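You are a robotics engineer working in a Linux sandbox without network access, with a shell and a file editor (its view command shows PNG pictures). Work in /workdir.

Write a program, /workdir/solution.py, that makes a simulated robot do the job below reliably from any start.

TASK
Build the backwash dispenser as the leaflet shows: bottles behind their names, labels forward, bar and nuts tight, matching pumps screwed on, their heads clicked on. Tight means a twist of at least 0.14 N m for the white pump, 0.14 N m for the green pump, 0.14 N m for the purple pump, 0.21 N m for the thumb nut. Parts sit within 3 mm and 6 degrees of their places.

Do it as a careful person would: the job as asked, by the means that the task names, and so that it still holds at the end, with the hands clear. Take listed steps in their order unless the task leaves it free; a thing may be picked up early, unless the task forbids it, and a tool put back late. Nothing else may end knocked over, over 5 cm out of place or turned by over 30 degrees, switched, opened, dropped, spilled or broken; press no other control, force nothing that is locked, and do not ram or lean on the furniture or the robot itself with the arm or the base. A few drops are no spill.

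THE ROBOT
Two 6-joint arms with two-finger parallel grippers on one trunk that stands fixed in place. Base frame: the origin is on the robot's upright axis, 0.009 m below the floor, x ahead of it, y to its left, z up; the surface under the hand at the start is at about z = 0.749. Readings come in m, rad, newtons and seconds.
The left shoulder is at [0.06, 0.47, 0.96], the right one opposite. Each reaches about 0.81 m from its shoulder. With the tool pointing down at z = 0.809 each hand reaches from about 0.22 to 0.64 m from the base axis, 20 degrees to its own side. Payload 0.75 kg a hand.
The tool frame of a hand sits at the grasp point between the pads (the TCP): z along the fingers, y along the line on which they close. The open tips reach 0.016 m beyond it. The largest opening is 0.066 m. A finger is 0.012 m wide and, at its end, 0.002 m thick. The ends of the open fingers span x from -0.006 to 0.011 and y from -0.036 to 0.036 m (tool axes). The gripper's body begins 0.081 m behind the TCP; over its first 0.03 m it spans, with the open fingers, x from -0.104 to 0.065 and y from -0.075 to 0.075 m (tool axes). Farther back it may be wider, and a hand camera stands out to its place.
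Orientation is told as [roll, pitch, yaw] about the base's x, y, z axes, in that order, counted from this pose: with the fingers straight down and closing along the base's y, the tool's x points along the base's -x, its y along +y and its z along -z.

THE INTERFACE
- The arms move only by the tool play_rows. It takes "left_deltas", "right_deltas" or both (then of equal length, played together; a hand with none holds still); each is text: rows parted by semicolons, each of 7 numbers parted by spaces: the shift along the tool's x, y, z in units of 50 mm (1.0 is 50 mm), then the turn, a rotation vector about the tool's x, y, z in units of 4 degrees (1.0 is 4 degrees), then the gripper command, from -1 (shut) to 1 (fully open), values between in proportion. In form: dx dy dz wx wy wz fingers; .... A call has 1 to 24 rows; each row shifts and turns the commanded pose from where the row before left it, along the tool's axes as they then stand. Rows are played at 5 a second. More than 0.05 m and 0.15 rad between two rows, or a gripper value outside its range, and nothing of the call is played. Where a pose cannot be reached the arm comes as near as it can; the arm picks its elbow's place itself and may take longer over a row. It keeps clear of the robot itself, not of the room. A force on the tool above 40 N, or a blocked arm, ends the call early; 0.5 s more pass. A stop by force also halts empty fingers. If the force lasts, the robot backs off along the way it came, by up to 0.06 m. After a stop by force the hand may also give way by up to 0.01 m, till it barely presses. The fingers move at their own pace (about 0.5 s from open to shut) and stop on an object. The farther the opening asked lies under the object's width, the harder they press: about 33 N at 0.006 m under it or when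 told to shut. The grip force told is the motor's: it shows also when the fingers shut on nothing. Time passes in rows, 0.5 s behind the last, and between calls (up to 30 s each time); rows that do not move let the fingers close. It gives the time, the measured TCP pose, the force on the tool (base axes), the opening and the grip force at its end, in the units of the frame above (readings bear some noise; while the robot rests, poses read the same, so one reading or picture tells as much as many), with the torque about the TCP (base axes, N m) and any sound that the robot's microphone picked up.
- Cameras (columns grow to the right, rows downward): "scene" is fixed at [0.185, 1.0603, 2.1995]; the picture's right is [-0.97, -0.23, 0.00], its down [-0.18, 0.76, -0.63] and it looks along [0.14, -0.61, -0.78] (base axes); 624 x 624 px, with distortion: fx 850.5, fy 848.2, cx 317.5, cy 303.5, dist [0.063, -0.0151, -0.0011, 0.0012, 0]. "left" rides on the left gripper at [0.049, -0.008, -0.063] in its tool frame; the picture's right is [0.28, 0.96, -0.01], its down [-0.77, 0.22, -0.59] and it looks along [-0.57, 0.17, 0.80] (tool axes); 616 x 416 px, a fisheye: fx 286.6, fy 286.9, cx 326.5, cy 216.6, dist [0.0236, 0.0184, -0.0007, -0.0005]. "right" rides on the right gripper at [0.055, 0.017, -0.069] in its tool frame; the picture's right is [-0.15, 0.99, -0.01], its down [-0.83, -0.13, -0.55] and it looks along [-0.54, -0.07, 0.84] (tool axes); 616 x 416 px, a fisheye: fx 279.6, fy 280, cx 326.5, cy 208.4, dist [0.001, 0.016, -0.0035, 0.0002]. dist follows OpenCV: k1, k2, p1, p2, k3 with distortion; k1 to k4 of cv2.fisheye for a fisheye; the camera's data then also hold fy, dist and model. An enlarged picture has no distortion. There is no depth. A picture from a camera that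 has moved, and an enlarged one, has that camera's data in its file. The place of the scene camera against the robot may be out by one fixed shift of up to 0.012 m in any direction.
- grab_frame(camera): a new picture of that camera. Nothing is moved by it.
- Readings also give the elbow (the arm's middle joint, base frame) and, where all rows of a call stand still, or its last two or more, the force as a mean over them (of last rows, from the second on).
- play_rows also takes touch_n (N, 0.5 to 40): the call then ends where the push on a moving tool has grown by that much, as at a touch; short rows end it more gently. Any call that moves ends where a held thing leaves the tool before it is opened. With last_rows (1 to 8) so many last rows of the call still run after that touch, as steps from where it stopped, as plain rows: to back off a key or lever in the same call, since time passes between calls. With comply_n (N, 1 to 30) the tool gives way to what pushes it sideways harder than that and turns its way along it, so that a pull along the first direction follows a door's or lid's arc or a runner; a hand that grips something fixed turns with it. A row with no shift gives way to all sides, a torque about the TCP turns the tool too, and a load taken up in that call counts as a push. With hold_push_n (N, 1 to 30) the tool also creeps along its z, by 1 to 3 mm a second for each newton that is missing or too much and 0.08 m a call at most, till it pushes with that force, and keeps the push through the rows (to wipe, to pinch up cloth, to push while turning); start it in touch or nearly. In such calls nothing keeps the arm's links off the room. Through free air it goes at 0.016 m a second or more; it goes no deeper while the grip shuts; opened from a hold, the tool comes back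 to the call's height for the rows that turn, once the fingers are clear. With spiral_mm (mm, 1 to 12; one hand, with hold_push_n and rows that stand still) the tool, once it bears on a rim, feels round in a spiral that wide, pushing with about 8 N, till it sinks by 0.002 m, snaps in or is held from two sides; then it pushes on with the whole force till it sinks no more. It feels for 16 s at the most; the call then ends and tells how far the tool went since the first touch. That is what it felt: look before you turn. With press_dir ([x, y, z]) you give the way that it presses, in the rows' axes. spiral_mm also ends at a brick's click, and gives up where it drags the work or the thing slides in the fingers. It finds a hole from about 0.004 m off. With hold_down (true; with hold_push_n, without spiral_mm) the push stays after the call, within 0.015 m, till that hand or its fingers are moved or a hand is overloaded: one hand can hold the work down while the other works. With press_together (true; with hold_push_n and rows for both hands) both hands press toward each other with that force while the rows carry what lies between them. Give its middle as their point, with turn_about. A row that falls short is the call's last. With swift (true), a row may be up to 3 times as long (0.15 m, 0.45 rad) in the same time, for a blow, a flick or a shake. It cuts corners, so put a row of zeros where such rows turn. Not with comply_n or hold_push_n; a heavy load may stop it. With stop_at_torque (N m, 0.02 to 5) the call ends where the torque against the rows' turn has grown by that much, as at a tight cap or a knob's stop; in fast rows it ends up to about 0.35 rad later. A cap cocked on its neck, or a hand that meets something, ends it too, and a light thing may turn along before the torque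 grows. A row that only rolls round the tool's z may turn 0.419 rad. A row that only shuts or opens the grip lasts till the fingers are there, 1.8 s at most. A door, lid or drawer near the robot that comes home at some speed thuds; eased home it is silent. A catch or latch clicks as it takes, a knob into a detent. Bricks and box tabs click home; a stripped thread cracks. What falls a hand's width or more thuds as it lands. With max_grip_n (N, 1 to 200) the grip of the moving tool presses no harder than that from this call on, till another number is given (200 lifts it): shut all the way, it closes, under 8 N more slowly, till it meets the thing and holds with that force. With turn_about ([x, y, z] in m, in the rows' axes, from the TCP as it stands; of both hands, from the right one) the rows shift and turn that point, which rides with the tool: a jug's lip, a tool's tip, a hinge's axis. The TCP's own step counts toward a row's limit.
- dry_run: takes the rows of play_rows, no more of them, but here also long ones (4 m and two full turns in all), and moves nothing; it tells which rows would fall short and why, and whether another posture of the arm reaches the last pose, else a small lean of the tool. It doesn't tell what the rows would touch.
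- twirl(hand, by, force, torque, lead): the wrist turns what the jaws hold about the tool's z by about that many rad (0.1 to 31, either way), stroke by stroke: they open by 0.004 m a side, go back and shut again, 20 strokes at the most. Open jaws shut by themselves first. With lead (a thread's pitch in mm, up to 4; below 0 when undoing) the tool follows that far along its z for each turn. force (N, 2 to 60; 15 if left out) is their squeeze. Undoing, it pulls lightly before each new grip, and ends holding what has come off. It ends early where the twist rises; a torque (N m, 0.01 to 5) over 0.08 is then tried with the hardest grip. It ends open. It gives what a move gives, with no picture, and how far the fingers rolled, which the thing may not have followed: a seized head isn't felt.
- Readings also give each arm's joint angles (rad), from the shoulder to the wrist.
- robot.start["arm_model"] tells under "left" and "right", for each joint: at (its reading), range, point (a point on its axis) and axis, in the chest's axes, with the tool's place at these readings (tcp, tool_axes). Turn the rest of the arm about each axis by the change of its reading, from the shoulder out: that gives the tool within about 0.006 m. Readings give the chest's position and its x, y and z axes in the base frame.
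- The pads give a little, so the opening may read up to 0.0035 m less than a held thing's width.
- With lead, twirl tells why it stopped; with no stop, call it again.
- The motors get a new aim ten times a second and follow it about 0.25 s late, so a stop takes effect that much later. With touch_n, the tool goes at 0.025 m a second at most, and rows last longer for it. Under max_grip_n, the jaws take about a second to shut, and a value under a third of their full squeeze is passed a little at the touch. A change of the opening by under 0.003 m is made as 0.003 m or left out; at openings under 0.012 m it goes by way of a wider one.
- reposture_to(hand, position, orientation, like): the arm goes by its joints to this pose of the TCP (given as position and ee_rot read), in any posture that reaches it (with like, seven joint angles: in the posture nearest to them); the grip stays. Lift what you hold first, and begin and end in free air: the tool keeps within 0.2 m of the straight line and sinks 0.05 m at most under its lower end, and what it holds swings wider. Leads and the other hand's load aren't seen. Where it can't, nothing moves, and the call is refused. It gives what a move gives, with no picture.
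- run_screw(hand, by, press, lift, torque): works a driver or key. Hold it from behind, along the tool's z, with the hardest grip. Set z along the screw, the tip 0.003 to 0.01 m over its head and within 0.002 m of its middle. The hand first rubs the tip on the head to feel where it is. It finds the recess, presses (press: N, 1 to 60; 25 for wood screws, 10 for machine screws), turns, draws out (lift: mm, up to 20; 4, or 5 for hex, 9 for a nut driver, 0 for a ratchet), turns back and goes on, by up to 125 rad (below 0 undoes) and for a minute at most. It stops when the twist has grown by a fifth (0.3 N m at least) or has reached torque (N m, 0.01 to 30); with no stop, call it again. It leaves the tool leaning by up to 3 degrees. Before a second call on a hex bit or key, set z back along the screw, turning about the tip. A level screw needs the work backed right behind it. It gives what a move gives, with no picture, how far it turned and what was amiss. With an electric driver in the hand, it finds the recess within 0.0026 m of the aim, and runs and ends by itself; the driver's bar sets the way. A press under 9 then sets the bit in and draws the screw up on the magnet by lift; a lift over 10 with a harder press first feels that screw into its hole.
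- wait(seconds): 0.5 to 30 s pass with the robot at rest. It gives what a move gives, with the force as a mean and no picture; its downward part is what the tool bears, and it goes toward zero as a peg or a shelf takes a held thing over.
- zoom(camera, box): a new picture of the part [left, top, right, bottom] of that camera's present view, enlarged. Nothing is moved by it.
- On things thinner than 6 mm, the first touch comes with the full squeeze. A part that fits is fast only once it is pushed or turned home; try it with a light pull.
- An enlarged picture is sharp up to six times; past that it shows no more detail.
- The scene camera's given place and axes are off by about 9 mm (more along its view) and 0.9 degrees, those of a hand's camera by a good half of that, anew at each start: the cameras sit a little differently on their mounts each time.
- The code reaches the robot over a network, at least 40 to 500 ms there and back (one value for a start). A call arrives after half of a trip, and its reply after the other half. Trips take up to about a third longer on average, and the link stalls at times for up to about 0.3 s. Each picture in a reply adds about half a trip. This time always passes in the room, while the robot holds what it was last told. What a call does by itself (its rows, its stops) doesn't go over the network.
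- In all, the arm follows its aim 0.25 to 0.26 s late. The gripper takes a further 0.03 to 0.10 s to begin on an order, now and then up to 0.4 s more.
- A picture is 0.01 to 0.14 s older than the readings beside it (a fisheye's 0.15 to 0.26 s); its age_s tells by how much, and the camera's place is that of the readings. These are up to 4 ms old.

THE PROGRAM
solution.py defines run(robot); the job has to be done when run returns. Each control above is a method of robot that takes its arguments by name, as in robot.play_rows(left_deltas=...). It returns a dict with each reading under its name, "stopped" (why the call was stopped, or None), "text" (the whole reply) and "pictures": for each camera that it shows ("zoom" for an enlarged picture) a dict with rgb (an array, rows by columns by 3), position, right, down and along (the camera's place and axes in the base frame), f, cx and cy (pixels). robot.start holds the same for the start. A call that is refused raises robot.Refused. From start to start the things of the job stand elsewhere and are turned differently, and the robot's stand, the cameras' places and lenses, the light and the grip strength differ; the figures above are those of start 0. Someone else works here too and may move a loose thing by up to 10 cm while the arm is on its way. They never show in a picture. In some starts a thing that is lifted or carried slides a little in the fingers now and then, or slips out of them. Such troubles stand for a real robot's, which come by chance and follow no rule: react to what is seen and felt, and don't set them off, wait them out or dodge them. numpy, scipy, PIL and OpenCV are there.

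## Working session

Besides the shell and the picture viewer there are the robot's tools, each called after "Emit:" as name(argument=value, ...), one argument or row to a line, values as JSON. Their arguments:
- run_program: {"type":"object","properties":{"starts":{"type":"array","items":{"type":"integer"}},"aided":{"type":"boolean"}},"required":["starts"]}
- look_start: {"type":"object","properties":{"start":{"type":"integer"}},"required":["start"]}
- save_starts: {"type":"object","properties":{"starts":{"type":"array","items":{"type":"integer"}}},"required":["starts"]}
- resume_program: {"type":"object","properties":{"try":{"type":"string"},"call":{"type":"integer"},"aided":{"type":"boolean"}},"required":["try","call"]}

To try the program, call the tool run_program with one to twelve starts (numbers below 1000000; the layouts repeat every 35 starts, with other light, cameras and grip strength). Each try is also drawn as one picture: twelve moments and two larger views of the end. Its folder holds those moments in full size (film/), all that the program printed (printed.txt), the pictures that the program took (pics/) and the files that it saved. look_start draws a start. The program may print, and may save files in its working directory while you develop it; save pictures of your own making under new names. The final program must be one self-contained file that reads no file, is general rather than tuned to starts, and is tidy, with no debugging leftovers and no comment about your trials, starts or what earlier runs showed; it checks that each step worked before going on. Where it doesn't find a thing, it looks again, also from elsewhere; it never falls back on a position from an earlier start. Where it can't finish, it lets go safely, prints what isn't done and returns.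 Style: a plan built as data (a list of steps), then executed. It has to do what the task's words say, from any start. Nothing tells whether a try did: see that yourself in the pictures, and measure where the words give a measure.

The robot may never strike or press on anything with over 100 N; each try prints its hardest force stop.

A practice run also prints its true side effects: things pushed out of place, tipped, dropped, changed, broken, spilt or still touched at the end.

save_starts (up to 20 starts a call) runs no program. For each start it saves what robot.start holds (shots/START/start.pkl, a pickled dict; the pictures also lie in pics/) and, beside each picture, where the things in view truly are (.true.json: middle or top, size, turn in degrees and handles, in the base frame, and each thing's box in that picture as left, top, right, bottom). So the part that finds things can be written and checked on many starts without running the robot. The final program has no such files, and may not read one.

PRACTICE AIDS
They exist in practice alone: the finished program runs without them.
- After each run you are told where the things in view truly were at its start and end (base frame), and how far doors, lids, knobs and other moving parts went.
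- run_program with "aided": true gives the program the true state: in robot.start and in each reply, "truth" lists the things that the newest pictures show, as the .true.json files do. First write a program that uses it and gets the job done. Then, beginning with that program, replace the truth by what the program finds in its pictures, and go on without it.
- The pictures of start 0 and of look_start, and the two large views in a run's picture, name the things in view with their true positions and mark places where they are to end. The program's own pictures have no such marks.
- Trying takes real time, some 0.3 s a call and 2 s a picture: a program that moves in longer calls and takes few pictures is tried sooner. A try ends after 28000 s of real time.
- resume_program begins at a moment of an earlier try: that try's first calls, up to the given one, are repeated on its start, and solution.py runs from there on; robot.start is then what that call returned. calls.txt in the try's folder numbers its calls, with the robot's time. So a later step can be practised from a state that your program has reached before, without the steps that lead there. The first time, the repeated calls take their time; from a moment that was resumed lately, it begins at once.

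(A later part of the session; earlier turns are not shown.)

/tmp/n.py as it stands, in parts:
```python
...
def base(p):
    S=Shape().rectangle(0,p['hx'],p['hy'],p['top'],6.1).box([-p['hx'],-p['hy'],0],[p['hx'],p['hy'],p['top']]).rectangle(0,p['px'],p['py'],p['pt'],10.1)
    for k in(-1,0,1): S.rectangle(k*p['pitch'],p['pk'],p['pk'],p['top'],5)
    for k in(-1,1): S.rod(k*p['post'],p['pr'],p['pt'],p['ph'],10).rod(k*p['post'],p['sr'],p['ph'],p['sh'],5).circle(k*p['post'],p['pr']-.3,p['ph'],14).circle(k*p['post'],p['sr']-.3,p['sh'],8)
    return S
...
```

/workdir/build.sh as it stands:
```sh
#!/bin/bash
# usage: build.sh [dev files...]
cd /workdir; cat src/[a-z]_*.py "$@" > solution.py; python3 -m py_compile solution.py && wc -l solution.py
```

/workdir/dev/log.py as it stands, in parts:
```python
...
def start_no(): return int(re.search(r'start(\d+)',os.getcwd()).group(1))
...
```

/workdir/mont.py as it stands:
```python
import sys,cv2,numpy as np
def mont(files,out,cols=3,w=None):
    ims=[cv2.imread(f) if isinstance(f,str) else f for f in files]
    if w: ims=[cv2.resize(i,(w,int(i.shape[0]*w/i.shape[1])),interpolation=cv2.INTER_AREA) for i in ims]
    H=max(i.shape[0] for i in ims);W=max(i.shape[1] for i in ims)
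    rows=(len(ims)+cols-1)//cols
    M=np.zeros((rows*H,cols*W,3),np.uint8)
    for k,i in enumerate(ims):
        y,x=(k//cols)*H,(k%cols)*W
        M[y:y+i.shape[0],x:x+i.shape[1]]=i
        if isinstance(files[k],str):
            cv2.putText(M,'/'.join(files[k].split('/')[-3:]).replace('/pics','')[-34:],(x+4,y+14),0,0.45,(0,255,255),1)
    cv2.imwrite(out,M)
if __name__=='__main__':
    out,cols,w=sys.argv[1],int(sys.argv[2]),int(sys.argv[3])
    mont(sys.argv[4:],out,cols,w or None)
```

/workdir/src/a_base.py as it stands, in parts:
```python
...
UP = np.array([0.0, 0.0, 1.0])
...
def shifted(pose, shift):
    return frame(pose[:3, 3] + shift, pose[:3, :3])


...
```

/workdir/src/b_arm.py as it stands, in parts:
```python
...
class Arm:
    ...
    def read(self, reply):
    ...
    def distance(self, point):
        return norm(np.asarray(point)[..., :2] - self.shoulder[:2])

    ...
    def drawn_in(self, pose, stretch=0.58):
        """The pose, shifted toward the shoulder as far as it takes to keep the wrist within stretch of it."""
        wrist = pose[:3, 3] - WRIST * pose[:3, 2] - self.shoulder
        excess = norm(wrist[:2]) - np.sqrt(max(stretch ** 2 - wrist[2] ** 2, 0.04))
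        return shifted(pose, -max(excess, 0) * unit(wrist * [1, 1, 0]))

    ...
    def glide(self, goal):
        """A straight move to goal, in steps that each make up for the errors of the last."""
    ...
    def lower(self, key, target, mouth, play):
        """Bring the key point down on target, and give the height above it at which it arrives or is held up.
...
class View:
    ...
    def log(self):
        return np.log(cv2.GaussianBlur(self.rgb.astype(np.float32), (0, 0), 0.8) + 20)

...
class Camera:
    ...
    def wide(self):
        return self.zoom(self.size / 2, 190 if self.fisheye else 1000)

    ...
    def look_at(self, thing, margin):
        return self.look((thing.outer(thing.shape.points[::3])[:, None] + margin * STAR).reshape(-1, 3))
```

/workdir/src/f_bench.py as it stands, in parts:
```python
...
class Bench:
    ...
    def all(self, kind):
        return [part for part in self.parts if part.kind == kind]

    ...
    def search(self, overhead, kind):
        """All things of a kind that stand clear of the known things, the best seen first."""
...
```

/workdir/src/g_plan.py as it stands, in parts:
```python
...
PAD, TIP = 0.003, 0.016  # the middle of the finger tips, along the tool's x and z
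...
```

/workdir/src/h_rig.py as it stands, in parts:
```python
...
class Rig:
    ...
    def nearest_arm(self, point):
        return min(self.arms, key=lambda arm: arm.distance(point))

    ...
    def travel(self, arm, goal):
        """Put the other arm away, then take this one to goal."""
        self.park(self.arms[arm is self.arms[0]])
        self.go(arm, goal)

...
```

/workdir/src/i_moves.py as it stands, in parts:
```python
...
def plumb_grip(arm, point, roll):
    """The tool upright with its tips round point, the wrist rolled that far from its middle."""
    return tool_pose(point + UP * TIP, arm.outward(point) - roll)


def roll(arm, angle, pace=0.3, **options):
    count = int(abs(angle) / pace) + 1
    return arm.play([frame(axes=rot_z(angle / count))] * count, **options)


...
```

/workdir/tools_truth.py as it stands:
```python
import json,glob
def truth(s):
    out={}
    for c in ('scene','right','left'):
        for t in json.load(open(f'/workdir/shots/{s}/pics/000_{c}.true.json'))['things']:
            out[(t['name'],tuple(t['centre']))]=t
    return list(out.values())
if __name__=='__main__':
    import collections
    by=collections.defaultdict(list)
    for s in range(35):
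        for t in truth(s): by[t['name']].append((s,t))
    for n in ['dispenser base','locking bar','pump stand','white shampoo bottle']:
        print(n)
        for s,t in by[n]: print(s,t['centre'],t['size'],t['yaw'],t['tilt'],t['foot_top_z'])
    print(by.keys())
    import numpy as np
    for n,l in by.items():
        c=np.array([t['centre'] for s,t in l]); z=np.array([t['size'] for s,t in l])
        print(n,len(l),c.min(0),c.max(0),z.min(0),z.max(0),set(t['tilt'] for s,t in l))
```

Emit:
run_program(
  starts=[7,45,38],
  aided=true,
)

```text
start 7: the program ran to its end; ended at 448 s after 305 calls; force stops 0; side effects: bw bottle purple is still touched; picture: runs/033_start7/film.png
truly, at the start (base frame, m): dispenser base middle [0.42, 0.029, 0.798], turned -90.0 degrees; white shampoo bottle middle [0.528, 0.204, 0.796], turned 97.0 degrees; green conditioner bottle middle [0.386, 0.329, 0.796], turned -81.0 degrees; purple toner bottle middle [0.461, 0.355, 0.796], turned -110.0 degrees; locking bar middle [0.253, 0.357, 0.752], turned -58.0 degrees; white pump middle [0.452, -0.387, 0.813], turned -32.0 degrees; white pump head middle [0.259, -0.364, 0.747], turned -110.0 degrees; green pump middle [0.463, -0.324, 0.813], turned 37.0 degrees; green pump head middle [0.358, -0.178, 0.747], turned 103.0 degrees; purple pump middle [0.473, -0.262, 0.813], turned -100.0 degrees; purple pump head middle [0.245, -0.303, 0.747], turned -72.0 degrees; thumb nut middle [0.283, -0.135, 0.743], turned -134.0 degrees; thumb nut middle [0.327, -0.268, 0.743], turned 124.0 degrees; pump stand middle [0.463, -0.324, 0.787], turned -100.0 degrees
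truly, at the end (base frame, m): dispenser base middle [0.345, -0.003, 0.798], turned -58.0 degrees; white shampoo bottle middle [0.304, 0.062, 0.809], turned -56.0 degrees; green conditioner bottle middle [0.345, -0.004, 0.809], turned -57.0 degrees; purple toner bottle middle [0.152, 0.691, 1.011], turned 73.0 degrees; locking bar middle [0.253, 0.357, 0.752], turned -58.0 degrees; white pump middle [0.452, -0.387, 0.813], turned -32.0 degrees; white pump head middle [0.259, -0.364, 0.747], turned -110.0 degrees; green pump middle [0.463, -0.324, 0.813], turned 37.0 degrees; green pump head middle [0.32, -0.211, 0.747], turned 7.0 degrees; purple pump middle [0.473, -0.262, 0.813], turned -100.0 degrees; purple pump head middle [0.245, -0.303, 0.747], turned -72.0 degrees; thumb nut middle [0.283, -0.135, 0.743], turned -134.0 degrees; thumb nut middle [0.327, -0.268, 0.743], turned 124.0 degrees
Stopped: the base is not where it was. Not done: stand the purple bottle behind its name; lay the locking bar on; screw thumb nut 1 tight; screw thumb nut 2 tight; screw the white pump tight; screw the green pump tight; screw the purple pump tight; click the white head on; click the green head on; click the purple head on

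start 45: the program ran to its end; ended at 638 s after 394 calls; force stops 0; side effects: bw bar is still touched; picture: runs/033_start45/film.png
truly, at the start (base frame, m): dispenser base middle [0.47, -0.015, 0.793], turned -81.0 degrees; white shampoo bottle middle [0.333, 0.335, 0.792], turned -100.0 degrees; green conditioner bottle middle [0.472, 0.227, 0.792], turned -74.0 degrees; purple toner bottle middle [0.564, 0.414, 0.792], turned -113.0 degrees; locking bar middle [0.288, 0.147, 0.749], turned 95.0 degrees; white pump middle [0.522, -0.352, 0.808], turned 58.0 degrees; white pump head middle [0.257, -0.255, 0.744], turned -53.0 degrees; green pump middle [0.561, -0.4, 0.808], turned -20.0 degrees; green pump head middle [0.234, -0.314, 0.744], turned -103.0 degrees; purple pump middle [0.484, -0.305, 0.808], turned 14.0 degrees; purple pump head middle [0.371, -0.447, 0.744], turned -58.0 degrees; thumb nut middle [0.304, -0.088, 0.741], turned -107.0 degrees; thumb nut middle [0.352, -0.239, 0.741], turned -113.0 degrees; bar rest middle [0.29, 0.149, 0.74], turned -102.0 degrees; pump stand middle [0.522, -0.352, 0.783], turned -51.0 degrees; leaflet middle [0.715, -0.054, 0.865], turned -74.0 degrees
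truly, at the end (base frame, m): dispenser base middle [0.371, -0.028, 0.793], turned -102.0 degrees; white shampoo bottle middle [0.386, 0.044, 0.804], turned -101.0 degrees; green conditioner bottle middle [0.371, -0.029, 0.804], turned -101.0 degrees; purple toner bottle middle [0.356, -0.1, 0.804], turned -102.0 degrees; locking bar middle [0.173, 0.719, 1.035], turned -118.0 degrees; white pump middle [0.522, -0.352, 0.808], turned 58.0 degrees; white pump head middle [0.257, -0.255, 0.744], turned -53.0 degrees; green pump middle [0.561, -0.4, 0.808], turned -20.0 degrees; green pump head middle [0.234, -0.314, 0.744], turned -103.0 degrees; purple pump middle [0.484, -0.305, 0.808], turned 14.0 degrees; purple pump head middle [0.371, -0.447, 0.744], turned -58.0 degrees; thumb nut middle [0.32, -0.247, 0.741], turned -137.0 degrees; thumb nut middle [0.371, -0.274, 0.741], turned -120.0 degrees
Stopped: the base is not where it was. Not done: lay the locking bar on; screw thumb nut 1 tight; screw thumb nut 2 tight; screw the white pump tight; screw the green pump tight; screw the purple pump tight; click the white head on; click the green head on; click the purple head on

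start 38: the program ran to its end; ended at 728 s after 511 calls; force stops 0; side effects: none; picture: runs/033_start38/film.png
truly, at the start (base frame, m): dispenser base middle [0.492, 0.024, 0.808], turned 6.0 degrees; white shampoo bottle middle [0.642, 0.239, 0.806], turned -98.0 degrees; green conditioner bottle middle [0.664, 0.37, 0.806], turned 119.0 degrees; purple toner bottle middle [0.549, 0.152, 0.806], turned 18.0 degrees; locking bar middle [0.384, 0.246, 0.764], turned 97.0 degrees; white pump middle [0.633, -0.259, 0.822], turned 146.0 degrees; white pump head middle [0.467, -0.205, 0.758], turned -73.0 degrees; green pump middle [0.564, -0.359, 0.822], turned -103.0 degrees; green pump head middle [0.497, -0.418, 0.758], turned -112.0 degrees; purple pump middle [0.599, -0.309, 0.822], turned 91.0 degrees; purple pump head middle [0.336, -0.148, 0.758], turned -62.0 degrees; thumb nut middle [0.332, -0.235, 0.755], turned -53.0 degrees; thumb nut middle [0.341, -0.327, 0.755], turned -143.0 degrees; bar rest middle [0.387, 0.246, 0.754], turned -89.0 degrees; pump stand middle [0.599, -0.309, 0.797], turned -125.0 degrees
truly, at the end (base frame, m): dispenser base middle [0.364, -0.015, 0.808], turned 107.0 degrees; white shampoo bottle middle [0.386, -0.087, 0.818], turned 107.0 degrees; green conditioner bottle middle [0.364, -0.015, 0.818], turned 106.0 degrees; purple toner bottle middle [0.342, 0.055, 0.818], turned 107.0 degrees; locking bar middle [0.446, 0.352, 0.751], turned -180.0 degrees; white pump middle [0.633, -0.259, 0.822], turned 146.0 degrees; white pump head middle [0.447, -0.359, 0.758], turned 0.0 degrees; green pump middle [0.564, -0.359, 0.822], turned -103.0 degrees; green pump head middle [0.497, -0.418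, 0.758], turned -112.0 degrees; purple pump middle [0.599, -0.309, 0.822], turned 91.0 degrees; purple pump head middle [0.496, -0.284, 0.758], turned -7.0 degrees; thumb nut middle [0.332, -0.235, 0.755], turned -53.0 degrees; thumb nut middle [0.341, -0.327, 0.755], turned -143.0 degrees
Stopped: no grip takes the bar to its seat. Not done: lay the locking bar on; screw thumb nut 1 tight; screw thumb nut 2 tight; screw the white pump tight; screw the green pump tight; screw the purple pump tight; click the white head on; click the green head on; click the purple head on
```

```bash
cd /workdir; sed -n '/STEP 5/,/EXC/p' runs/033_start45/log.txt | cut -c1-210; grep -E "tow|!!|pick" runs/033_start38/log.txt | cut -c1-120; grep -c pull runs/033_start38/log.txt; grep -E "fit.*base" runs/033_start7/log.txt | tail -5 | cut -c1-80
```

```text
250/430 STEP 5 stand the green bottle behind its name cpu25
250/430  pick green bottle left lean 0.4 cost 0.6 r 0.48->0.59 to [372.  -28.6 744.3] y-101.5 t0.0
255/440   fit#23 green bottle 0.74  [-0.3  0.5 -1.2  0.   0.   5.4] [471.6 226.9 731.1] y-73.9 t0.0 T[472 227 792] y-74 t0
267/456   lower m12.0 1.3/21.5 0.2/17.5 1.2/15.1 1.8/14.5 0.7/13.9 1.9/11.7 1.5/10.0 0.7/9.4 1.2/8.3 0.7/5.8 0.2/2.5 1.2/-1.1 F [ 1.8 -0.2  3. ]
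268/458   grasp w21.4 g33 [470.3 226.3 843.7] T[471 227 792] y-74 t1
271/461   fit#24 green bottle 0.86  [ 0.1  0.5  0.   7.  -4.1 -4.7] [472.2 225.9 764.4] y-74.3 t0.7 T[472 226 825] y-74 t1
276/469   fit#25 green bottle 0.90  [-0.  -0.1  0.2 -1.3 -0.8  1.4] [404.4  -4.4 887. ] y-101.3 t0.7 T[405  -5 948] y-101 t1
276/469   fit#26 base 0.81  [-0.6 -0.1  0.3  0.   0.   1.1] [371.5 -28.6 732.9] y-101.4 t0.0 T[371 -28 793] y-102 t0
282/479   fit#27 base 0.79  [-0.  -0.  -0.1  0.   0.   0.7] [371.4 -28.7 732.7] y-101.4 t0.0 T[371 -28 793] y-102 t0
283/479   fit#28 green bottle 0.93  [-0.   0.3 -0.2 -0.7 -0.  -1.3] [370.2 -26.6 788.4] y-101.5 t0.2 T[370 -26 849] y-102 t0
302/502   lower m19.0 1.2/34.7 0.9/29.5 0.4/26.5 0.3/22.9 0.8/22.1 0.6/20.6 0.7/20.9 0.6/20.6 0.3/20.4 0.3/19.9 0.5/19.6 0.1/17.8 0.4/15.7 0.8/11.8 1.1/7.3 0.5/5.5 0.2/1.8 0.5/1.4 0.6/-0.8 F [ 2.6 -4.4  6.2]
306/507   fit#29 base 0.78  [0.2 0.4 0.4 0.  0.  0.7] [371.6 -28.3 733.1] y-101.3 t0.0 T[371 -28 793] y-102 t0
307/507   fit#30 green bottle 0.84  [  0.   -0.4   0.1 -16.   -2.5   5.4] [371.9 -29.5 742.8] y-100.8 t0.6 T[371 -29 804] y-101 t0
307/507   seated green bottle True [ 0.3 -1.2 -2.1 -8.9 -4.6 10.2]
307/507 STEP 6 stand the purple bottle behind its name cpu26
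307/507  pick purple bottle left lean 0.6 cost 1.3 r 0.51->0.64 to [ 357.2 -100.4  744.9] y-101.3 t0.0
312/518   fit#31 purple bottle 0.76  [  0.1  -0.6  -1.3   0.    0.  -10. ] [563.3 413.7 730.8] y-113.6 t0.0 T[564 414 792] y-113 t0
326/537   lower m12.0 2.2/20.8 1.0/17.1 1.0/16.9 1.3/14.2 1.4/14.1 0.9/14.3 0.9/13.1 1.4/12.2 0.5/11.2 0.9/11.2 0.6/8.5 0.4/4.6 0.2/2.6 1.0/-1.3 F [ 2.4 -0.2  3.2]
327/538   grasp w21.8 g33 [563.3 414.3 843.7] T[564 414 792] y-113 t0
330/541   fit#32 purple bottle 0.81  [ 0.1 -0.4  0.  -0.4  1.3  0.1] [563.3 414.1 761.1] y-113.4 t0.1 T[564 415 822] y-113 t0
335/551   fit#33 purple bottle 0.86  [ 0.2  0.5 -0.1  1.7 -0.3  0. ] [ 321.  -116.4  885.3] y-101.1 t0.8 T[ 320 -116  947] y-101 t1
335/551   fit#34 base 0.79  [-0.3 -0.2  0.3  0.   0.   0.2] [371.3 -28.4 733.4] y-101.3 t0.0 T[371 -28 793] y-102 t0
341/561   fit#35 base 0.77  [ 0.1  0.1 -0.   0.   0.  -1.4] [371.5 -28.4 733.4] y-101.4 t0.0 T[371 -28 793] y-102 t0
342/561   fit#36 purple bottle 0.87  [-0.   0.  -0.4  0.2  0.9  1.9] [ 355.4 -100.3  789.2] y-101.0 t0.3 T[ 355 -100  850] y-101 t0
357/581   lower m19.0 1.9/33.3 0.4/27.7 1.1/27.3 0.9/25.0 0.7/23.4 0.3/21.0 0.4/17.9 2.4/16.6 0.4/13.5 0.7/12.1 1.4/7.3 0.5/8.2 0.2/5.7 1.0/5.1 0.7/0.3 F [ 1.4 -2.1  2.7]
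361/586   fit#37 base 0.66  [ 0.3  0.4 -0.1  0.   0.   0.4] [371.7 -27.9 733.3] y-101.4 t0.0 T[371 -28 793] y-102 t0
362/586   fit#38 purple bottle 0.89  [  0.8  -1.5  -1.7 -10.7 -11.7 -13.5] [ 357.4 -101.4  742.8] y-101.8 t0.6 T[ 356 -100  804] y-102 t0
362/586   seated purple bottle True [ 0.2 -1.3 -2.2 -9.2 -5.1 -7.8]
362/586 STEP 7 lay the locking bar on cpu27
362/586  pick bar left lean 0.2 cost 2.1 r 0.40->0.59 to [371.7 -27.9 834.3] y78.6 t0.0
367/597   fit#39 bar 0.86  [ 0.5  0.5 -0.7  0.   0.   0.7] [288.4 146.9 742.9] y95.1 t0.0 T[288 147 749] y95 t0
379/613   lower m12.0 1.5/20.9 2.5/19.6 0.3/17.4 0.8/15.3 1.1/13.0 1.1/11.3 0.5/9.8 0.5/9.4 1.1/8.9 0.1/5.2 1.0/0.8 1.2/-0.4 F [ 2.1 -1.1  3.9]
380/615   grasp w40.3 g33 [286.9 145.1 755.3] T[286 147 749] y95 t0
383/618   fit#40 bar 0.87  [ 0.1 -0.7 -0.7 -4.1  1.4 -1.9] [288.4 144.  774.9] y94.7 t0.7 T[288 145 782] y95 t1
387/623   fit#41 bar 0.82  [ 0.1  0.2 -4.2  1.3  4.6 -2.5] [334.9 -20.4 902.6] y78.8 t0.1 T[334 -20 909] y79 t0
387/623   fit#42 base 0.00 NO [0. 0. 0. 0. 0. 0.] [371.7 -27.9 733.3] y-101.4 t0.0 T[371 -28 793] y-102 t0
391/629   fit#43 base 0.00 NO [0. 0. 0. 0. 0. 0.] [371.7 -27.9 733.3] y-101.4 t0.0 T[371 -28 793] y-102 t0
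391/629 EXC Setback the base is not where it was
61/108  pick bar left lean 0.0 cost 4.1 r 0.39->0.40 to [445.  350.  748.5] y180.0 t0.0
96/166  pick purple head right lean 0.0 cost 0.9 r 0.43->0.48 to [ 495.  -275.   748.5] y-7.5 t0.0
134/220  pick white head right lean 0.0 cost 0.9 r 0.49->0.40 to [ 445.  -350.   748.5] y0.0 t0.0
169/266  tow 0 [355.6   9.8] [ 404.8 -262. ]
203/314  tow 1 [551.5 -29.2] [328.  107.4]
234/359  tow 1 [375.   62.9] [327.7 101.5]
262/404  tow 1 [322.2  97.8] [323.3 111.4]
296/453  pick white bottle left lean 0.6 cost 2.3 r 0.63->0.59 to [445.   25.  748.5] y180.0 t0.0
333/503  pick white bottle right lean 0.5 cost 0.9 r 0.63->0.50 to [384.4 -86.9 761. ] y106.8 t0.0
389/576  pick green bottle left lean 0.5 cost 0.7 r 0.61->0.57 to [363.6 -17.3 759.9] y106.7 t0.0
450/652  pick purple bottle left lean 0.4 cost 0.7 r 0.58->0.50 to [341.9  54.4 760.5] y106.6 t0.0
20
239/361   fit#22 base 0.70  [ 0.1 -0.6  0.2  0.   0.  -0.1] [346.2  -4.3 736.5] 
245/369   fit#23 base 0.73  [-0.1  0.5  0.9  0.   0.  -1.1] [346.2  -3.8 737.4] 
268/393   fit#25 base 0.74  [-0.   0.6 -0.6  0.   0.   0.6] [346.1  -3.1 736.8] 
294/427   fit#30 base 0.00 NO [0. 0. 0. 0. 0. 0.] [346.1  -3.1 736.8] y-57.6 t0.
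300/436   fit#31 base 0.00 NO [0. 0. 0. 0. 0. 0.] [346.1  -3.1 736.8] y-57.6 t0.
```

```bash
cd /workdir; python3 mont.py v/a.png 4 0 runs/033_start45/f04[12].jpg runs/033_start7/f030.jpg runs/033_start45/f034.jpg; sed -n '/tow 0/,/STEP 3/p' runs/033_start38/log.txt | grep -E "tow|pull" | cut -c1-130
```

```text
169/266  tow 0 [355.6   9.8] [ 404.8 -262. ]
189/293    pull [-9.   7.3 -1.8  1.8  4.9 22. ] lean 0.3 Ftool [-6.9 14.6  8. ] w13.5
190/295    pull [-5.9  0.9 -2.3  1.9 11.7 -1.8] lean 0.3 Ftool [-0.8 12.   5.5] w13.5
191/297    pull [  6.8  -7.2  -5.4  -9.2   8.9 -18.9] lean 0.3 Ftool [-5.6 10.9 15.1] w13.5
192/299    pull [ 2.9 -3.8 -2.7 -4.1 -2.1 -5.5] lean 0.3 Ftool [-8.6  9.5 20.8] w13.5
193/301    pull [-1.7  1.9  0.7 -1.3  0.9 10.8] lean 0.3 Ftool [-9.2  8.8 20.5] w13.5
194/303    pull [-0.4  1.9  2.4  7.4 -4.7  3.1] lean 0.3 Ftool [-9.   7.4 20.1] w13.5
195/305    pull [-0.7  4.   3.6 16.5  0.7  2.1] lean 0.3 Ftool [-9.2  7.8 18. ] w13.8
196/306    pull [-0.1  2.8  3.4 11.5 -7.8 -5.4] lean 0.3 Ftool [-3.1  8.8 -3. ] w13.5
197/307    pull [ 1.4  1.4  3.6  3.6 -6.3  3. ] lean 0.3 Ftool [7.4 4.4 3. ] w13.5
203/314  tow 1 [551.5 -29.2] [328.  107.4]
224/343    pull [ 11.8 -10.8  -2.3  -6.2 -13.  -18.6] lean 0.7 Ftool [ -8.4 -10.5  14.5] w10.3
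225/346    pull [  0.7  -4.9  -6.5 -13.5  12.   -5.5] lean 0.7 Ftool [ -7.  -11.6  14.6] w10.0
226/348    pull [ -2.2  -2.6  -9.  -24.2  11.7   3.3] lean 0.7 Ftool [ 0.7 -8.4 12.8] w9.2
227/350    pull [  6.5  -6.2 -10.5 -19.8   1.4 -13.3] lean 0.7 Ftool [ -0.1 -12.5  17.9] w8.6
228/352    pull [ -2.8  -2.8 -13.3 -23.4   6.8   0.5] lean 0.7 Ftool [ 1.7 -7.8 26.2] w7.6
234/359  tow 1 [375.   62.9] [327.7 101.5]
255/395    pull [ 0.3 -3.6 -4.5 -4.8 -1.1 -0.3] lean 0.1 Ftool [-4.3 18.7  9.8] w13.5
256/397    pull [-1.9  0.5 -1.8 -0.1  3.  -4. ] lean 0.1 Ftool [-5.9 17.5 13.5] w13.5
262/404  tow 1 [322.2  97.8] [323.3 111.4]
281/431    pull [ -3.3  -8.2  -1.3 -16.1  -1.2  -3.4] lean 0.0 Ftool [-11.4 -18.7   6.5] w13.5
282/432    pull [-2.5 -2.1 -1.3 -2.7  2.  -5.2] lean 0.0 Ftool [ -8.7 -17.8   8.1] w13.5
283/433    pull [ 0.4  2.3 -1.2  5.   2.3 -6.1] lean 0.0 Ftool [-1.4 -7.9  9.4] w13.5
284/434    pull [ 0.2  2.7 -0.8  8.1  4.3 -0.7] lean 0.0 Ftool [ 1.1 -4.2 15.5] w13.5
```

View /workdir/v/a.png

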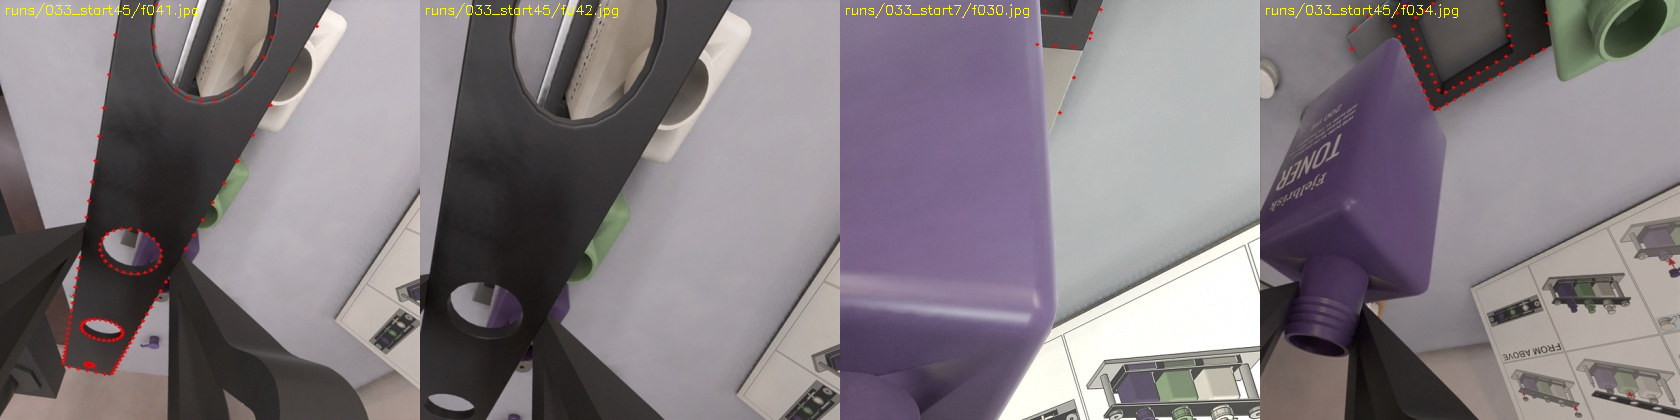

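```bash
cd /workdir; for s in 7 45 38; do grep -m1 "found base" runs/033_start$s/log.txt; grep seated runs/033_start$s/log.txt; done; grep found runs/033_start45/log.txt | cut -c8-70; python3 - <<'E'
from tools_truth import truth
for n in (7,10,3):
    print(n,[(t['name'].split()[-1],t['size']) for t in truth(n) if t['name'].split()[0] not in('green','purple','pump','bar','leaflet')])
E
ls runs/033_start45/pics | tail -3; cat runs/033_start45/pics/$(ls runs/033_start45/pics | grep 'zoom.json' | tail -1)
```

```text
61/112    found base [422.1  28.2 736.5] y90.0 t0.0 s1.023
216/334   seated white bottle True [-0.5 -0.4 -1.1 -4.1  6.2 24.7]
269/393   seated green bottle True [ 1.1 -1.5 -1.6 -7.5 -7.5  4.2]
61/120    found base [470.7 -14.7 732.7] y99.6 t0.0 s0.981
250/430   seated white bottle True [ 0.8 -0.3 -0.8 -7.8 -8.5 14.8]
307/507   seated green bottle True [ 0.3 -1.2 -2.1 -8.9 -4.6 10.2]
362/586   seated purple bottle True [ 0.2 -1.3 -2.2 -9.2 -5.1 -7.8]
61/108    found base [490.8  22.6 749.6] y5.4 t0.0 s0.984
389/576   seated white bottle True [-0.1 -0.3 -0.9 -1.2 -9.9 -6.3]
450/652   seated green bottle True [  0.6  -0.4  -1.5  -6.1 -13.   -5.2]
508/719   seated purple bottle True [  0.5   0.6  -0.7   5.6 -15.7  -1.6]
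   found base [470.7 -14.7 732.7] y99.6 t0.0 s0.981
   found bar [288.  146.4 744.7] y95.1 t0.0 s0.981
   found nut [305.4 -89.2 733.2] y0.0 t0.0 s0.981
   found nut [ 353.4 -239.5  733.1] y0.0 t0.0 s0.981
   found white bottle [332.4 333.9 732.7] y80.8 t0.0 s0.981
   found green bottle [471.9 226.4 732.1] y15.8 t0.0 s0.981
   found purple bottle [563.2 414.3 731.4] y67.0 t0.0 s0.981
   found white pump [ 524.5 -351.9  829.1] y0.0 t0.0 s0.981
   found green pump [ 562.6 -399.1  828.9] y0.0 t0.0 s0.981
   found purple pump [ 486.3 -304.5  829.4] y0.0 t0.0 s0.981
   found white head [ 267.1 -249.1  733.1] y-53.0 t0.0 s0.981
   found green head [ 246.  -316.6  733.3] y-101.3 t0.0 s0.981
   found purple head [ 381.9 -441.4  732. ] y-58.6 t0.0 s0.981
7 [('base', [0.317, 0.086, 0.124]), ('bottle', [0.053, 0.053, 0.121]), ('bar', [0.311, 0.043, 0.006]), ('pump', [0.033, 0.033, 0.122]), ('head', [0.026, 0.048, 0.021]), ('nut', [0.028, 0.028, 0.014]), ('nut', [0.028, 0.028, 0.014])]
10 [('base', [0.304, 0.082, 0.119]), ('bottle', [0.051, 0.051, 0.116]), ('bar', [0.298, 0.041, 0.006]), ('pump', [0.031, 0.031, 0.117]), ('head', [0.025, 0.046, 0.021]), ('nut', [0.027, 0.027, 0.014]), ('nut', [0.027, 0.027, 0.014])]
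3 [('base', [0.306, 0.083, 0.119]), ('bottle', [0.051, 0.051, 0.116]), ('bar', [0.3, 0.041, 0.006]), ('pump', [0.032, 0.032, 0.117]), ('head', [0.025, 0.046, 0.021]), ('nut', [0.027, 0.027, 0.014]), ('nut', [0.027, 0.027, 0.014])]
435_zoom.png
439_scene.json
439_scene.png
{"position": [0.3736, 0.0332, 0.9646], "right": [0.9929, 0.1142, -0.0333], "down": [0.1076, -0.7442, 0.6592], "along": [0.0505, -0.6581, -0.7512], "f": 457.4, "cx": 249.2, "cy": 450.3, "age_s": 0.236}
```

```bash
cd /workdir; cat > exp/bias.py <<'E'
import re,sys,numpy as np,collections
for d in sys.argv[1:]:
    L=open(d+'/log.txt').read().split('\n'); s=[float(l.split('s')[-1]) for l in L if 'found base' in l][0]; arm='';R=collections.defaultdict(list); st=''
    for l in L:
        m=re.search(r' pick .*(left|right)',l)
        if m: arm=m[1]; st='table'
        if ' tow' in l: arm='tow';st=''
        if 'grasp' in l: st='hand'
        if 'lower' in l and st=='hand': st='put'
        m=re.search(r'fit#\d+ (?:\w+ )?(\w+) (0\.\d+)  \[.*?\] \[(.*?)\].*T\[(.*?)\]',l)
        if m and m[1]!='head':
            p,t=(np.array(m[i].split(),float) for i in(3,4)); t[2]-={'base':60.5,'bottle':59,'bar':3,'nut':6.85,'pump':-25.4}[m[1]]*s
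            R[arm,m[1],st].append(p-t)
    print(d)
    for k,v in sorted(R.items()): print('  ',*k,len(v),np.mean(v,0).round(1),np.std(v,0).round(1))
E
python3 exp/bias.py runs/033*
```

```text
runs/033_start38
   left bar hand 2 [-0.6 -1.3 -1.6] [0.1 0.1 0.5]
   left bar put 1 [-0.4 -1.7 -0.5] [0. 0. 0.]
   left bar table 1 [-0.6 -0.8 -1.9] [0. 0. 0.]
   left base hand 4 [-0.6 -1.4 -0.2] [0.2 0.3 0.4]
   left base put 2 [-0.8 -1.6 -0.1] [0.2 0.2 0.3]
   left bottle hand 8 [-0.8 -1.4  0.8] [0.7 0.6 3.4]
   left bottle put 3 [-0.4 -1.1 -0.5] [0.8 0.5 0.5]
   left bottle table 3 [-1.3 -1.9  0.6] [0.6 0.5 0.4]
   right base hand 2 [-0.8 -2.3 -0.2] [0.1 0.2 0.4]
   right base put 1 [-0.4 -2.3 -0.4] [0. 0. 0.]
   right bottle hand 3 [-1.9 -1.2 -1.8] [0.1 0.4 0.4]
   right bottle put 1 [-1.3 -1.4 -0.9] [0. 0. 0.]
   right bottle table 1 [-0.9 -1.5 -0.9] [0. 0. 0.]
   tow base  12 [-1.6 -1.1  0.3] [0.4 0.5 0.4]
runs/033_start45
   left bar hand 2 [ 0.6 -0.7 -3.8] [0.2 0.3 0.4]
   left bar table 1 [ 0.4 -0.1 -3.2] [0. 0. 0.]
   left base hand 6 [ 0.5 -0.6 -0.7] [0.1 0.1 0.3]
   left base put 3 [ 0.8 -0.3 -0.6] [0.2 0.3 0.3]
   left bottle hand 9 [-0.2 -0.2 -2.9] [0.6 0.6 0.4]
   left bottle put 3 [ 1.3 -0.9 -3.1] [0.3 0.4 0.3]
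   left bottle table 3 [-0.7 -0.4 -3.1] [0.2 0.2 0.2]
   right nut hand 4 [-0.5 -1.3 -0. ] [0.5 0.5 0.6]
   right nut put 2 [ 0.2 -0.9  0.2] [0.1 0.2 0.2]
   right nut table 2 [ 0.7 -1.7 -0. ] [0.2 0.6 0.5]
   tow base  6 [ 0.8  0.  -0.6] [0.2 0.5 0.2]
runs/033_start7
   left base hand 4 [ 1.1 -0.7  0.5] [0.1 0.4 0.5]
   left base put 2 [ 1.2 -0.4  0.4] [0.  0.3 0.2]
   left bottle hand 8 [ 1.6 -1.1 -1. ] [0.8 0.4 0.4]
   left bottle put 2 [ 1.3 -1.  -1.2] [0.8 0.4 0.1]
   left bottle table 3 [ 1.9 -0.6 -0.2] [0.1 0.1 0.2]
   tow base  6 [ 1.6 -0.7  0.2] [0.2 0.1 0.2]
```

```bash
cd /workdir; grep -E "fit.*head" runs/033_start38/log.txt | cut -c1-150;  python3 mont.py v/a.png 4 0 runs/033_start45/f00[12].jpg runs/033_start38/f00[56].jpg; sed -n '/pick bar/,/pick purple/p' runs/033_start38/log.txt | grep lower | tail -1
```

```text
100/179   fit#5 purple head 0.70  [-0.6 -1.3 -0.6  0.   0.   3.6] [ 343.8 -144.5  746.6] y-61.4 t0.0 T[ 336 -148  758] y-62 t0
116/196   fit#6 purple head 0.77  [  0.4  -0.3   0.6   9.1 -20.   -9. ] [ 343.1 -143.9  777.9] y-61.6 t1.3 T[ 336 -147  789] y-62 t0
120/203   fit#7 purple head 0.75  [ 0.1 -0.1 -0.   5.3 -2.1  1. ] [ 495.  -275.   787.2] y-7.4 t0.6 T[ 496 -284  798] y-7 t1
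134/220   fit#8 purple head 0.72  [-0.1  0.6 -0.   0.   0.  -3.5] [ 495.5 -274.7  748.5] y-7.4 t0.0 T[ 496 -284  758] y-7 t0
139/229   fit#9 white head 0.82  [-0.2 -0.4 -0.7  0.   0.   2.5] [ 475.1 -203.5  748.3] y-74.0 t0.0 T[ 467 -205  758] y-73 t0
153/244   fit#10 white head 0.72  [ 0.4 -0.  -0.6  0.7  0.3 -0.9] [ 474.9 -204.1  777.1] y-74.0 t0.2 T[ 467 -206  788] y-73 t0
157/252   fit#11 white head 0.71  [ 0.   0.1  0.2 19.8 -1.7 20.8] [ 447.3 -348.8  788.2] y1.1 t1.7 T[ 450 -358  799] y1 t1
169/266   fit#12 white head 0.73  [-0.5  0.4 -0.1  0.   0.   6.5] [ 444.4 -349.6  748.4] y0.6 t0.0 T[ 447 -359  758] y0 t0
92/161   lower m0.0 0.5/23.3 1.0/14.4 1.1/9.9 1.4/6.4 0.6/3.9 0.8/3.1 0.9/3.1 F [ 5.1 -0.4 10.4]
```

View /workdir/v/a.png

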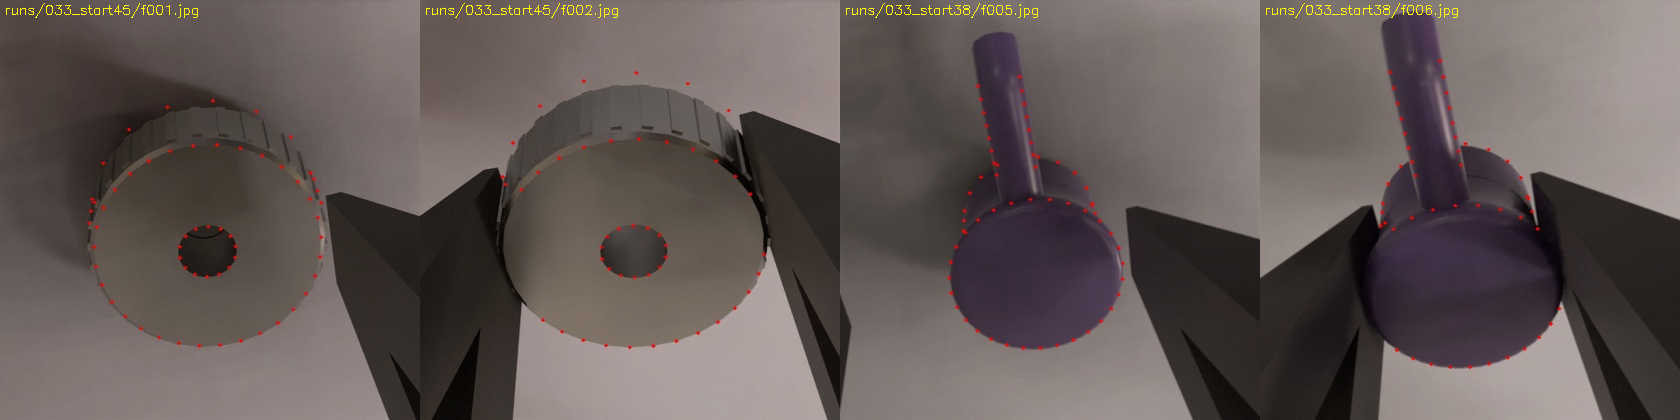

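```bash
cd /workdir; cat > dev/ring.py <<'E'
G['stop']=1
_run2=run
def run(robot):
    _run2(robot); rig=G['rig']; B=rig.bench; OUT=[]
    near=lambda k:min(B.all(k),key=lambda t:rig.nearest_arm(t.place).distance(t.place))
    for k,h in(('nut',22),('head',30),('pump',35),('stud',35),('bottle',135),('bar',25)):
        t=near(k); a=rig.nearest_arm(t.place); V=[]
        p=a.drawn_in(plumb_grip(a,t.place+UP*h/1000,0))[:3,3]-UP*TIP
        rig.travel(a,a.drawn_in(plumb_grip(a,p+UP*.02,-2.36))); a.lower(np.array([0,0,TIP]),p,0,.002)
        for i in range(4):
            if i: roll(a,1.571)
            for v in [a.camera.look_at(t,.008)]+([a.camera.wide()] if k=='stud' else []): V.append(dict(rgb=v.rgb,f=v.f,centre=v.centre,pose=v.pose,tool=v.tool,opening=v.opening,carried=[]))
        OUT.append((k,t.pose,t.size,V[::2] if k=='stud' else V))
        if k=='stud': OUT.append(('base',B.base.pose,t.size,V[1::2]))
        a.glide(a.drawn_in(shifted(a.pose,UP*.02)))
    pickle.dump(OUT,open('/workdir/cache/ring%d.pkl'%start_no(),'wb'))
E
./build.sh dev/log.py dev/ring.py
```

```text
2129 solution.py
```

Emit:
run_program(
  starts=[7,45,38],
  aided=true,
)

```text
start 7: the program ran to its end; ended at 279 s after 172 calls; force stops 0; side effects: none; picture: runs/034_start7/film.png
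truly, at the start (base frame, m): dispenser base middle [0.42, 0.029, 0.798], turned -90.0 degrees; white shampoo bottle middle [0.528, 0.204, 0.796], turned 97.0 degrees; green conditioner bottle middle [0.386, 0.329, 0.796], turned -81.0 degrees; purple toner bottle middle [0.461, 0.355, 0.796], turned -110.0 degrees; locking bar middle [0.253, 0.357, 0.752], turned -58.0 degrees; white pump middle [0.452, -0.387, 0.813], turned -32.0 degrees; white pump head middle [0.259, -0.364, 0.747], turned -110.0 degrees; green pump middle [0.463, -0.324, 0.813], turned 37.0 degrees; green pump head middle [0.358, -0.178, 0.747], turned 103.0 degrees; purple pump middle [0.473, -0.262, 0.813], turned -100.0 degrees; purple pump head middle [0.245, -0.303, 0.747], turned -72.0 degrees; thumb nut middle [0.283, -0.135, 0.743], turned -134.0 degrees; thumb nut middle [0.327, -0.268, 0.743], turned 124.0 degrees; pump stand middle [0.463, -0.324, 0.787], turned -100.0 degrees
truly, at the end (base frame, m): dispenser base middle [0.42, 0.029, 0.798], turned -90.0 degrees; white shampoo bottle middle [0.528, 0.204, 0.796], turned 97.0 degrees; green conditioner bottle middle [0.386, 0.329, 0.796], turned -81.0 degrees; purple toner bottle middle [0.461, 0.355, 0.796], turned -110.0 degrees; locking bar middle [0.253, 0.357, 0.752], turned -58.0 degrees; white pump middle [0.452, -0.387, 0.813], turned -32.0 degrees; white pump head middle [0.259, -0.364, 0.747], turned -110.0 degrees; green pump middle [0.463, -0.324, 0.813], turned 37.0 degrees; green pump head middle [0.358, -0.178, 0.747], turned 103.0 degrees; purple pump middle [0.473, -0.262, 0.813], turned -100.0 degrees; purple pump head middle [0.245, -0.303, 0.747], turned -72.0 degrees; thumb nut middle [0.283, -0.135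, 0.743], turned -134.0 degrees; thumb nut middle [0.327, -0.268, 0.743], turned 124.0 degrees; bar rest middle [0.255, 0.356, 0.742], turned -71.0 degrees

start 45: the program ran to its end; ended at 315 s after 175 calls; force stops 0; side effects: none; picture: runs/034_start45/film.png
truly, at the start (base frame, m): dispenser base middle [0.47, -0.015, 0.793], turned -81.0 degrees; white shampoo bottle middle [0.333, 0.335, 0.792], turned -100.0 degrees; green conditioner bottle middle [0.472, 0.227, 0.792], turned -74.0 degrees; purple toner bottle middle [0.564, 0.414, 0.792], turned -113.0 degrees; locking bar middle [0.288, 0.147, 0.749], turned 95.0 degrees; white pump middle [0.522, -0.352, 0.808], turned 58.0 degrees; white pump head middle [0.257, -0.255, 0.744], turned -53.0 degrees; green pump middle [0.561, -0.4, 0.808], turned -20.0 degrees; green pump head middle [0.234, -0.314, 0.744], turned -103.0 degrees; purple pump middle [0.484, -0.305, 0.808], turned 14.0 degrees; purple pump head middle [0.371, -0.447, 0.744], turned -58.0 degrees; thumb nut middle [0.304, -0.088, 0.741], turned -107.0 degrees; thumb nut middle [0.352, -0.239, 0.741], turned -113.0 degrees; bar rest middle [0.29, 0.149, 0.74], turned -102.0 degrees; pump stand middle [0.522, -0.352, 0.783], turned -51.0 degrees; leaflet middle [0.715, -0.054, 0.865], turned -74.0 degrees
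truly, at the end (base frame, m): dispenser base middle [0.47, -0.015, 0.793], turned -81.0 degrees; white shampoo bottle middle [0.333, 0.335, 0.792], turned -100.0 degrees; green conditioner bottle middle [0.472, 0.227, 0.792], turned -74.0 degrees; purple toner bottle middle [0.564, 0.414, 0.792], turned -113.0 degrees; locking bar middle [0.288, 0.147, 0.749], turned 95.0 degrees; white pump middle [0.522, -0.352, 0.808], turned 58.0 degrees; white pump head middle [0.257, -0.255, 0.744], turned -53.0 degrees; green pump middle [0.561, -0.4, 0.808], turned -20.0 degrees; green pump head middle [0.234, -0.314, 0.744], turned -103.0 degrees; purple pump middle [0.484, -0.305, 0.808], turned 14.0 degrees; purple pump head middle [0.371, -0.447, 0.744], turned -58.0 degrees; thumb nut middle [0.304, -0.088, 0.741], turned -107.0 degrees; thumb nut middle [0.352, -0.239, 0.741], turned -113.0 degrees; bar rest middle [0.29, 0.149, 0.74], turned -102.0 degrees

start 38: the program ran to its end; ended at 274 s after 171 calls; force stops 0; side effects: none; picture: runs/034_start38/film.png
truly, at the start (base frame, m): dispenser base middle [0.492, 0.024, 0.808], turned 6.0 degrees; white shampoo bottle middle [0.642, 0.239, 0.806], turned -98.0 degrees; green conditioner bottle middle [0.664, 0.37, 0.806], turned 119.0 degrees; purple toner bottle middle [0.549, 0.152, 0.806], turned 18.0 degrees; locking bar middle [0.384, 0.246, 0.764], turned 97.0 degrees; white pump middle [0.633, -0.259, 0.822], turned 146.0 degrees; white pump head middle [0.467, -0.205, 0.758], turned -73.0 degrees; green pump middle [0.564, -0.359, 0.822], turned -103.0 degrees; green pump head middle [0.497, -0.418, 0.758], turned -112.0 degrees; purple pump middle [0.599, -0.309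, 0.822], turned 91.0 degrees; purple pump head middle [0.336, -0.148, 0.758], turned -62.0 degrees; thumb nut middle [0.332, -0.235, 0.755], turned -53.0 degrees; thumb nut middle [0.341, -0.327, 0.755], turned -143.0 degrees; bar rest middle [0.387, 0.246, 0.754], turned -89.0 degrees; pump stand middle [0.599, -0.309, 0.797], turned -125.0 degrees
truly, at the end (base frame, m): dispenser base middle [0.492, 0.024, 0.808], turned 6.0 degrees; white shampoo bottle middle [0.642, 0.239, 0.806], turned -98.0 degrees; green conditioner bottle middle [0.664, 0.37, 0.806], turned 119.0 degrees; purple toner bottle middle [0.549, 0.152, 0.806], turned 18.0 degrees; locking bar middle [0.384, 0.246, 0.764], turned 97.0 degrees; white pump middle [0.633, -0.259, 0.822], turned 146.0 degrees; white pump head middle [0.467, -0.205, 0.758], turned -73.0 degrees; green pump middle [0.564, -0.359, 0.822], turned -103.0 degrees; green pump head middle [0.497, -0.418, 0.758], turned -112.0 degrees; purple pump middle [0.599, -0.309, 0.822], turned 91.0 degrees; purple pump head middle [0.336, -0.148, 0.758], turned -62.0 degrees; thumb nut middle [0.332, -0.235, 0.755], turned -53.0 degrees; thumb nut middle [0.335, -0.412, 0.755], turned -146.0 degrees; bar rest middle [0.387, 0.246, 0.754], turned -89.0 degrees
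```

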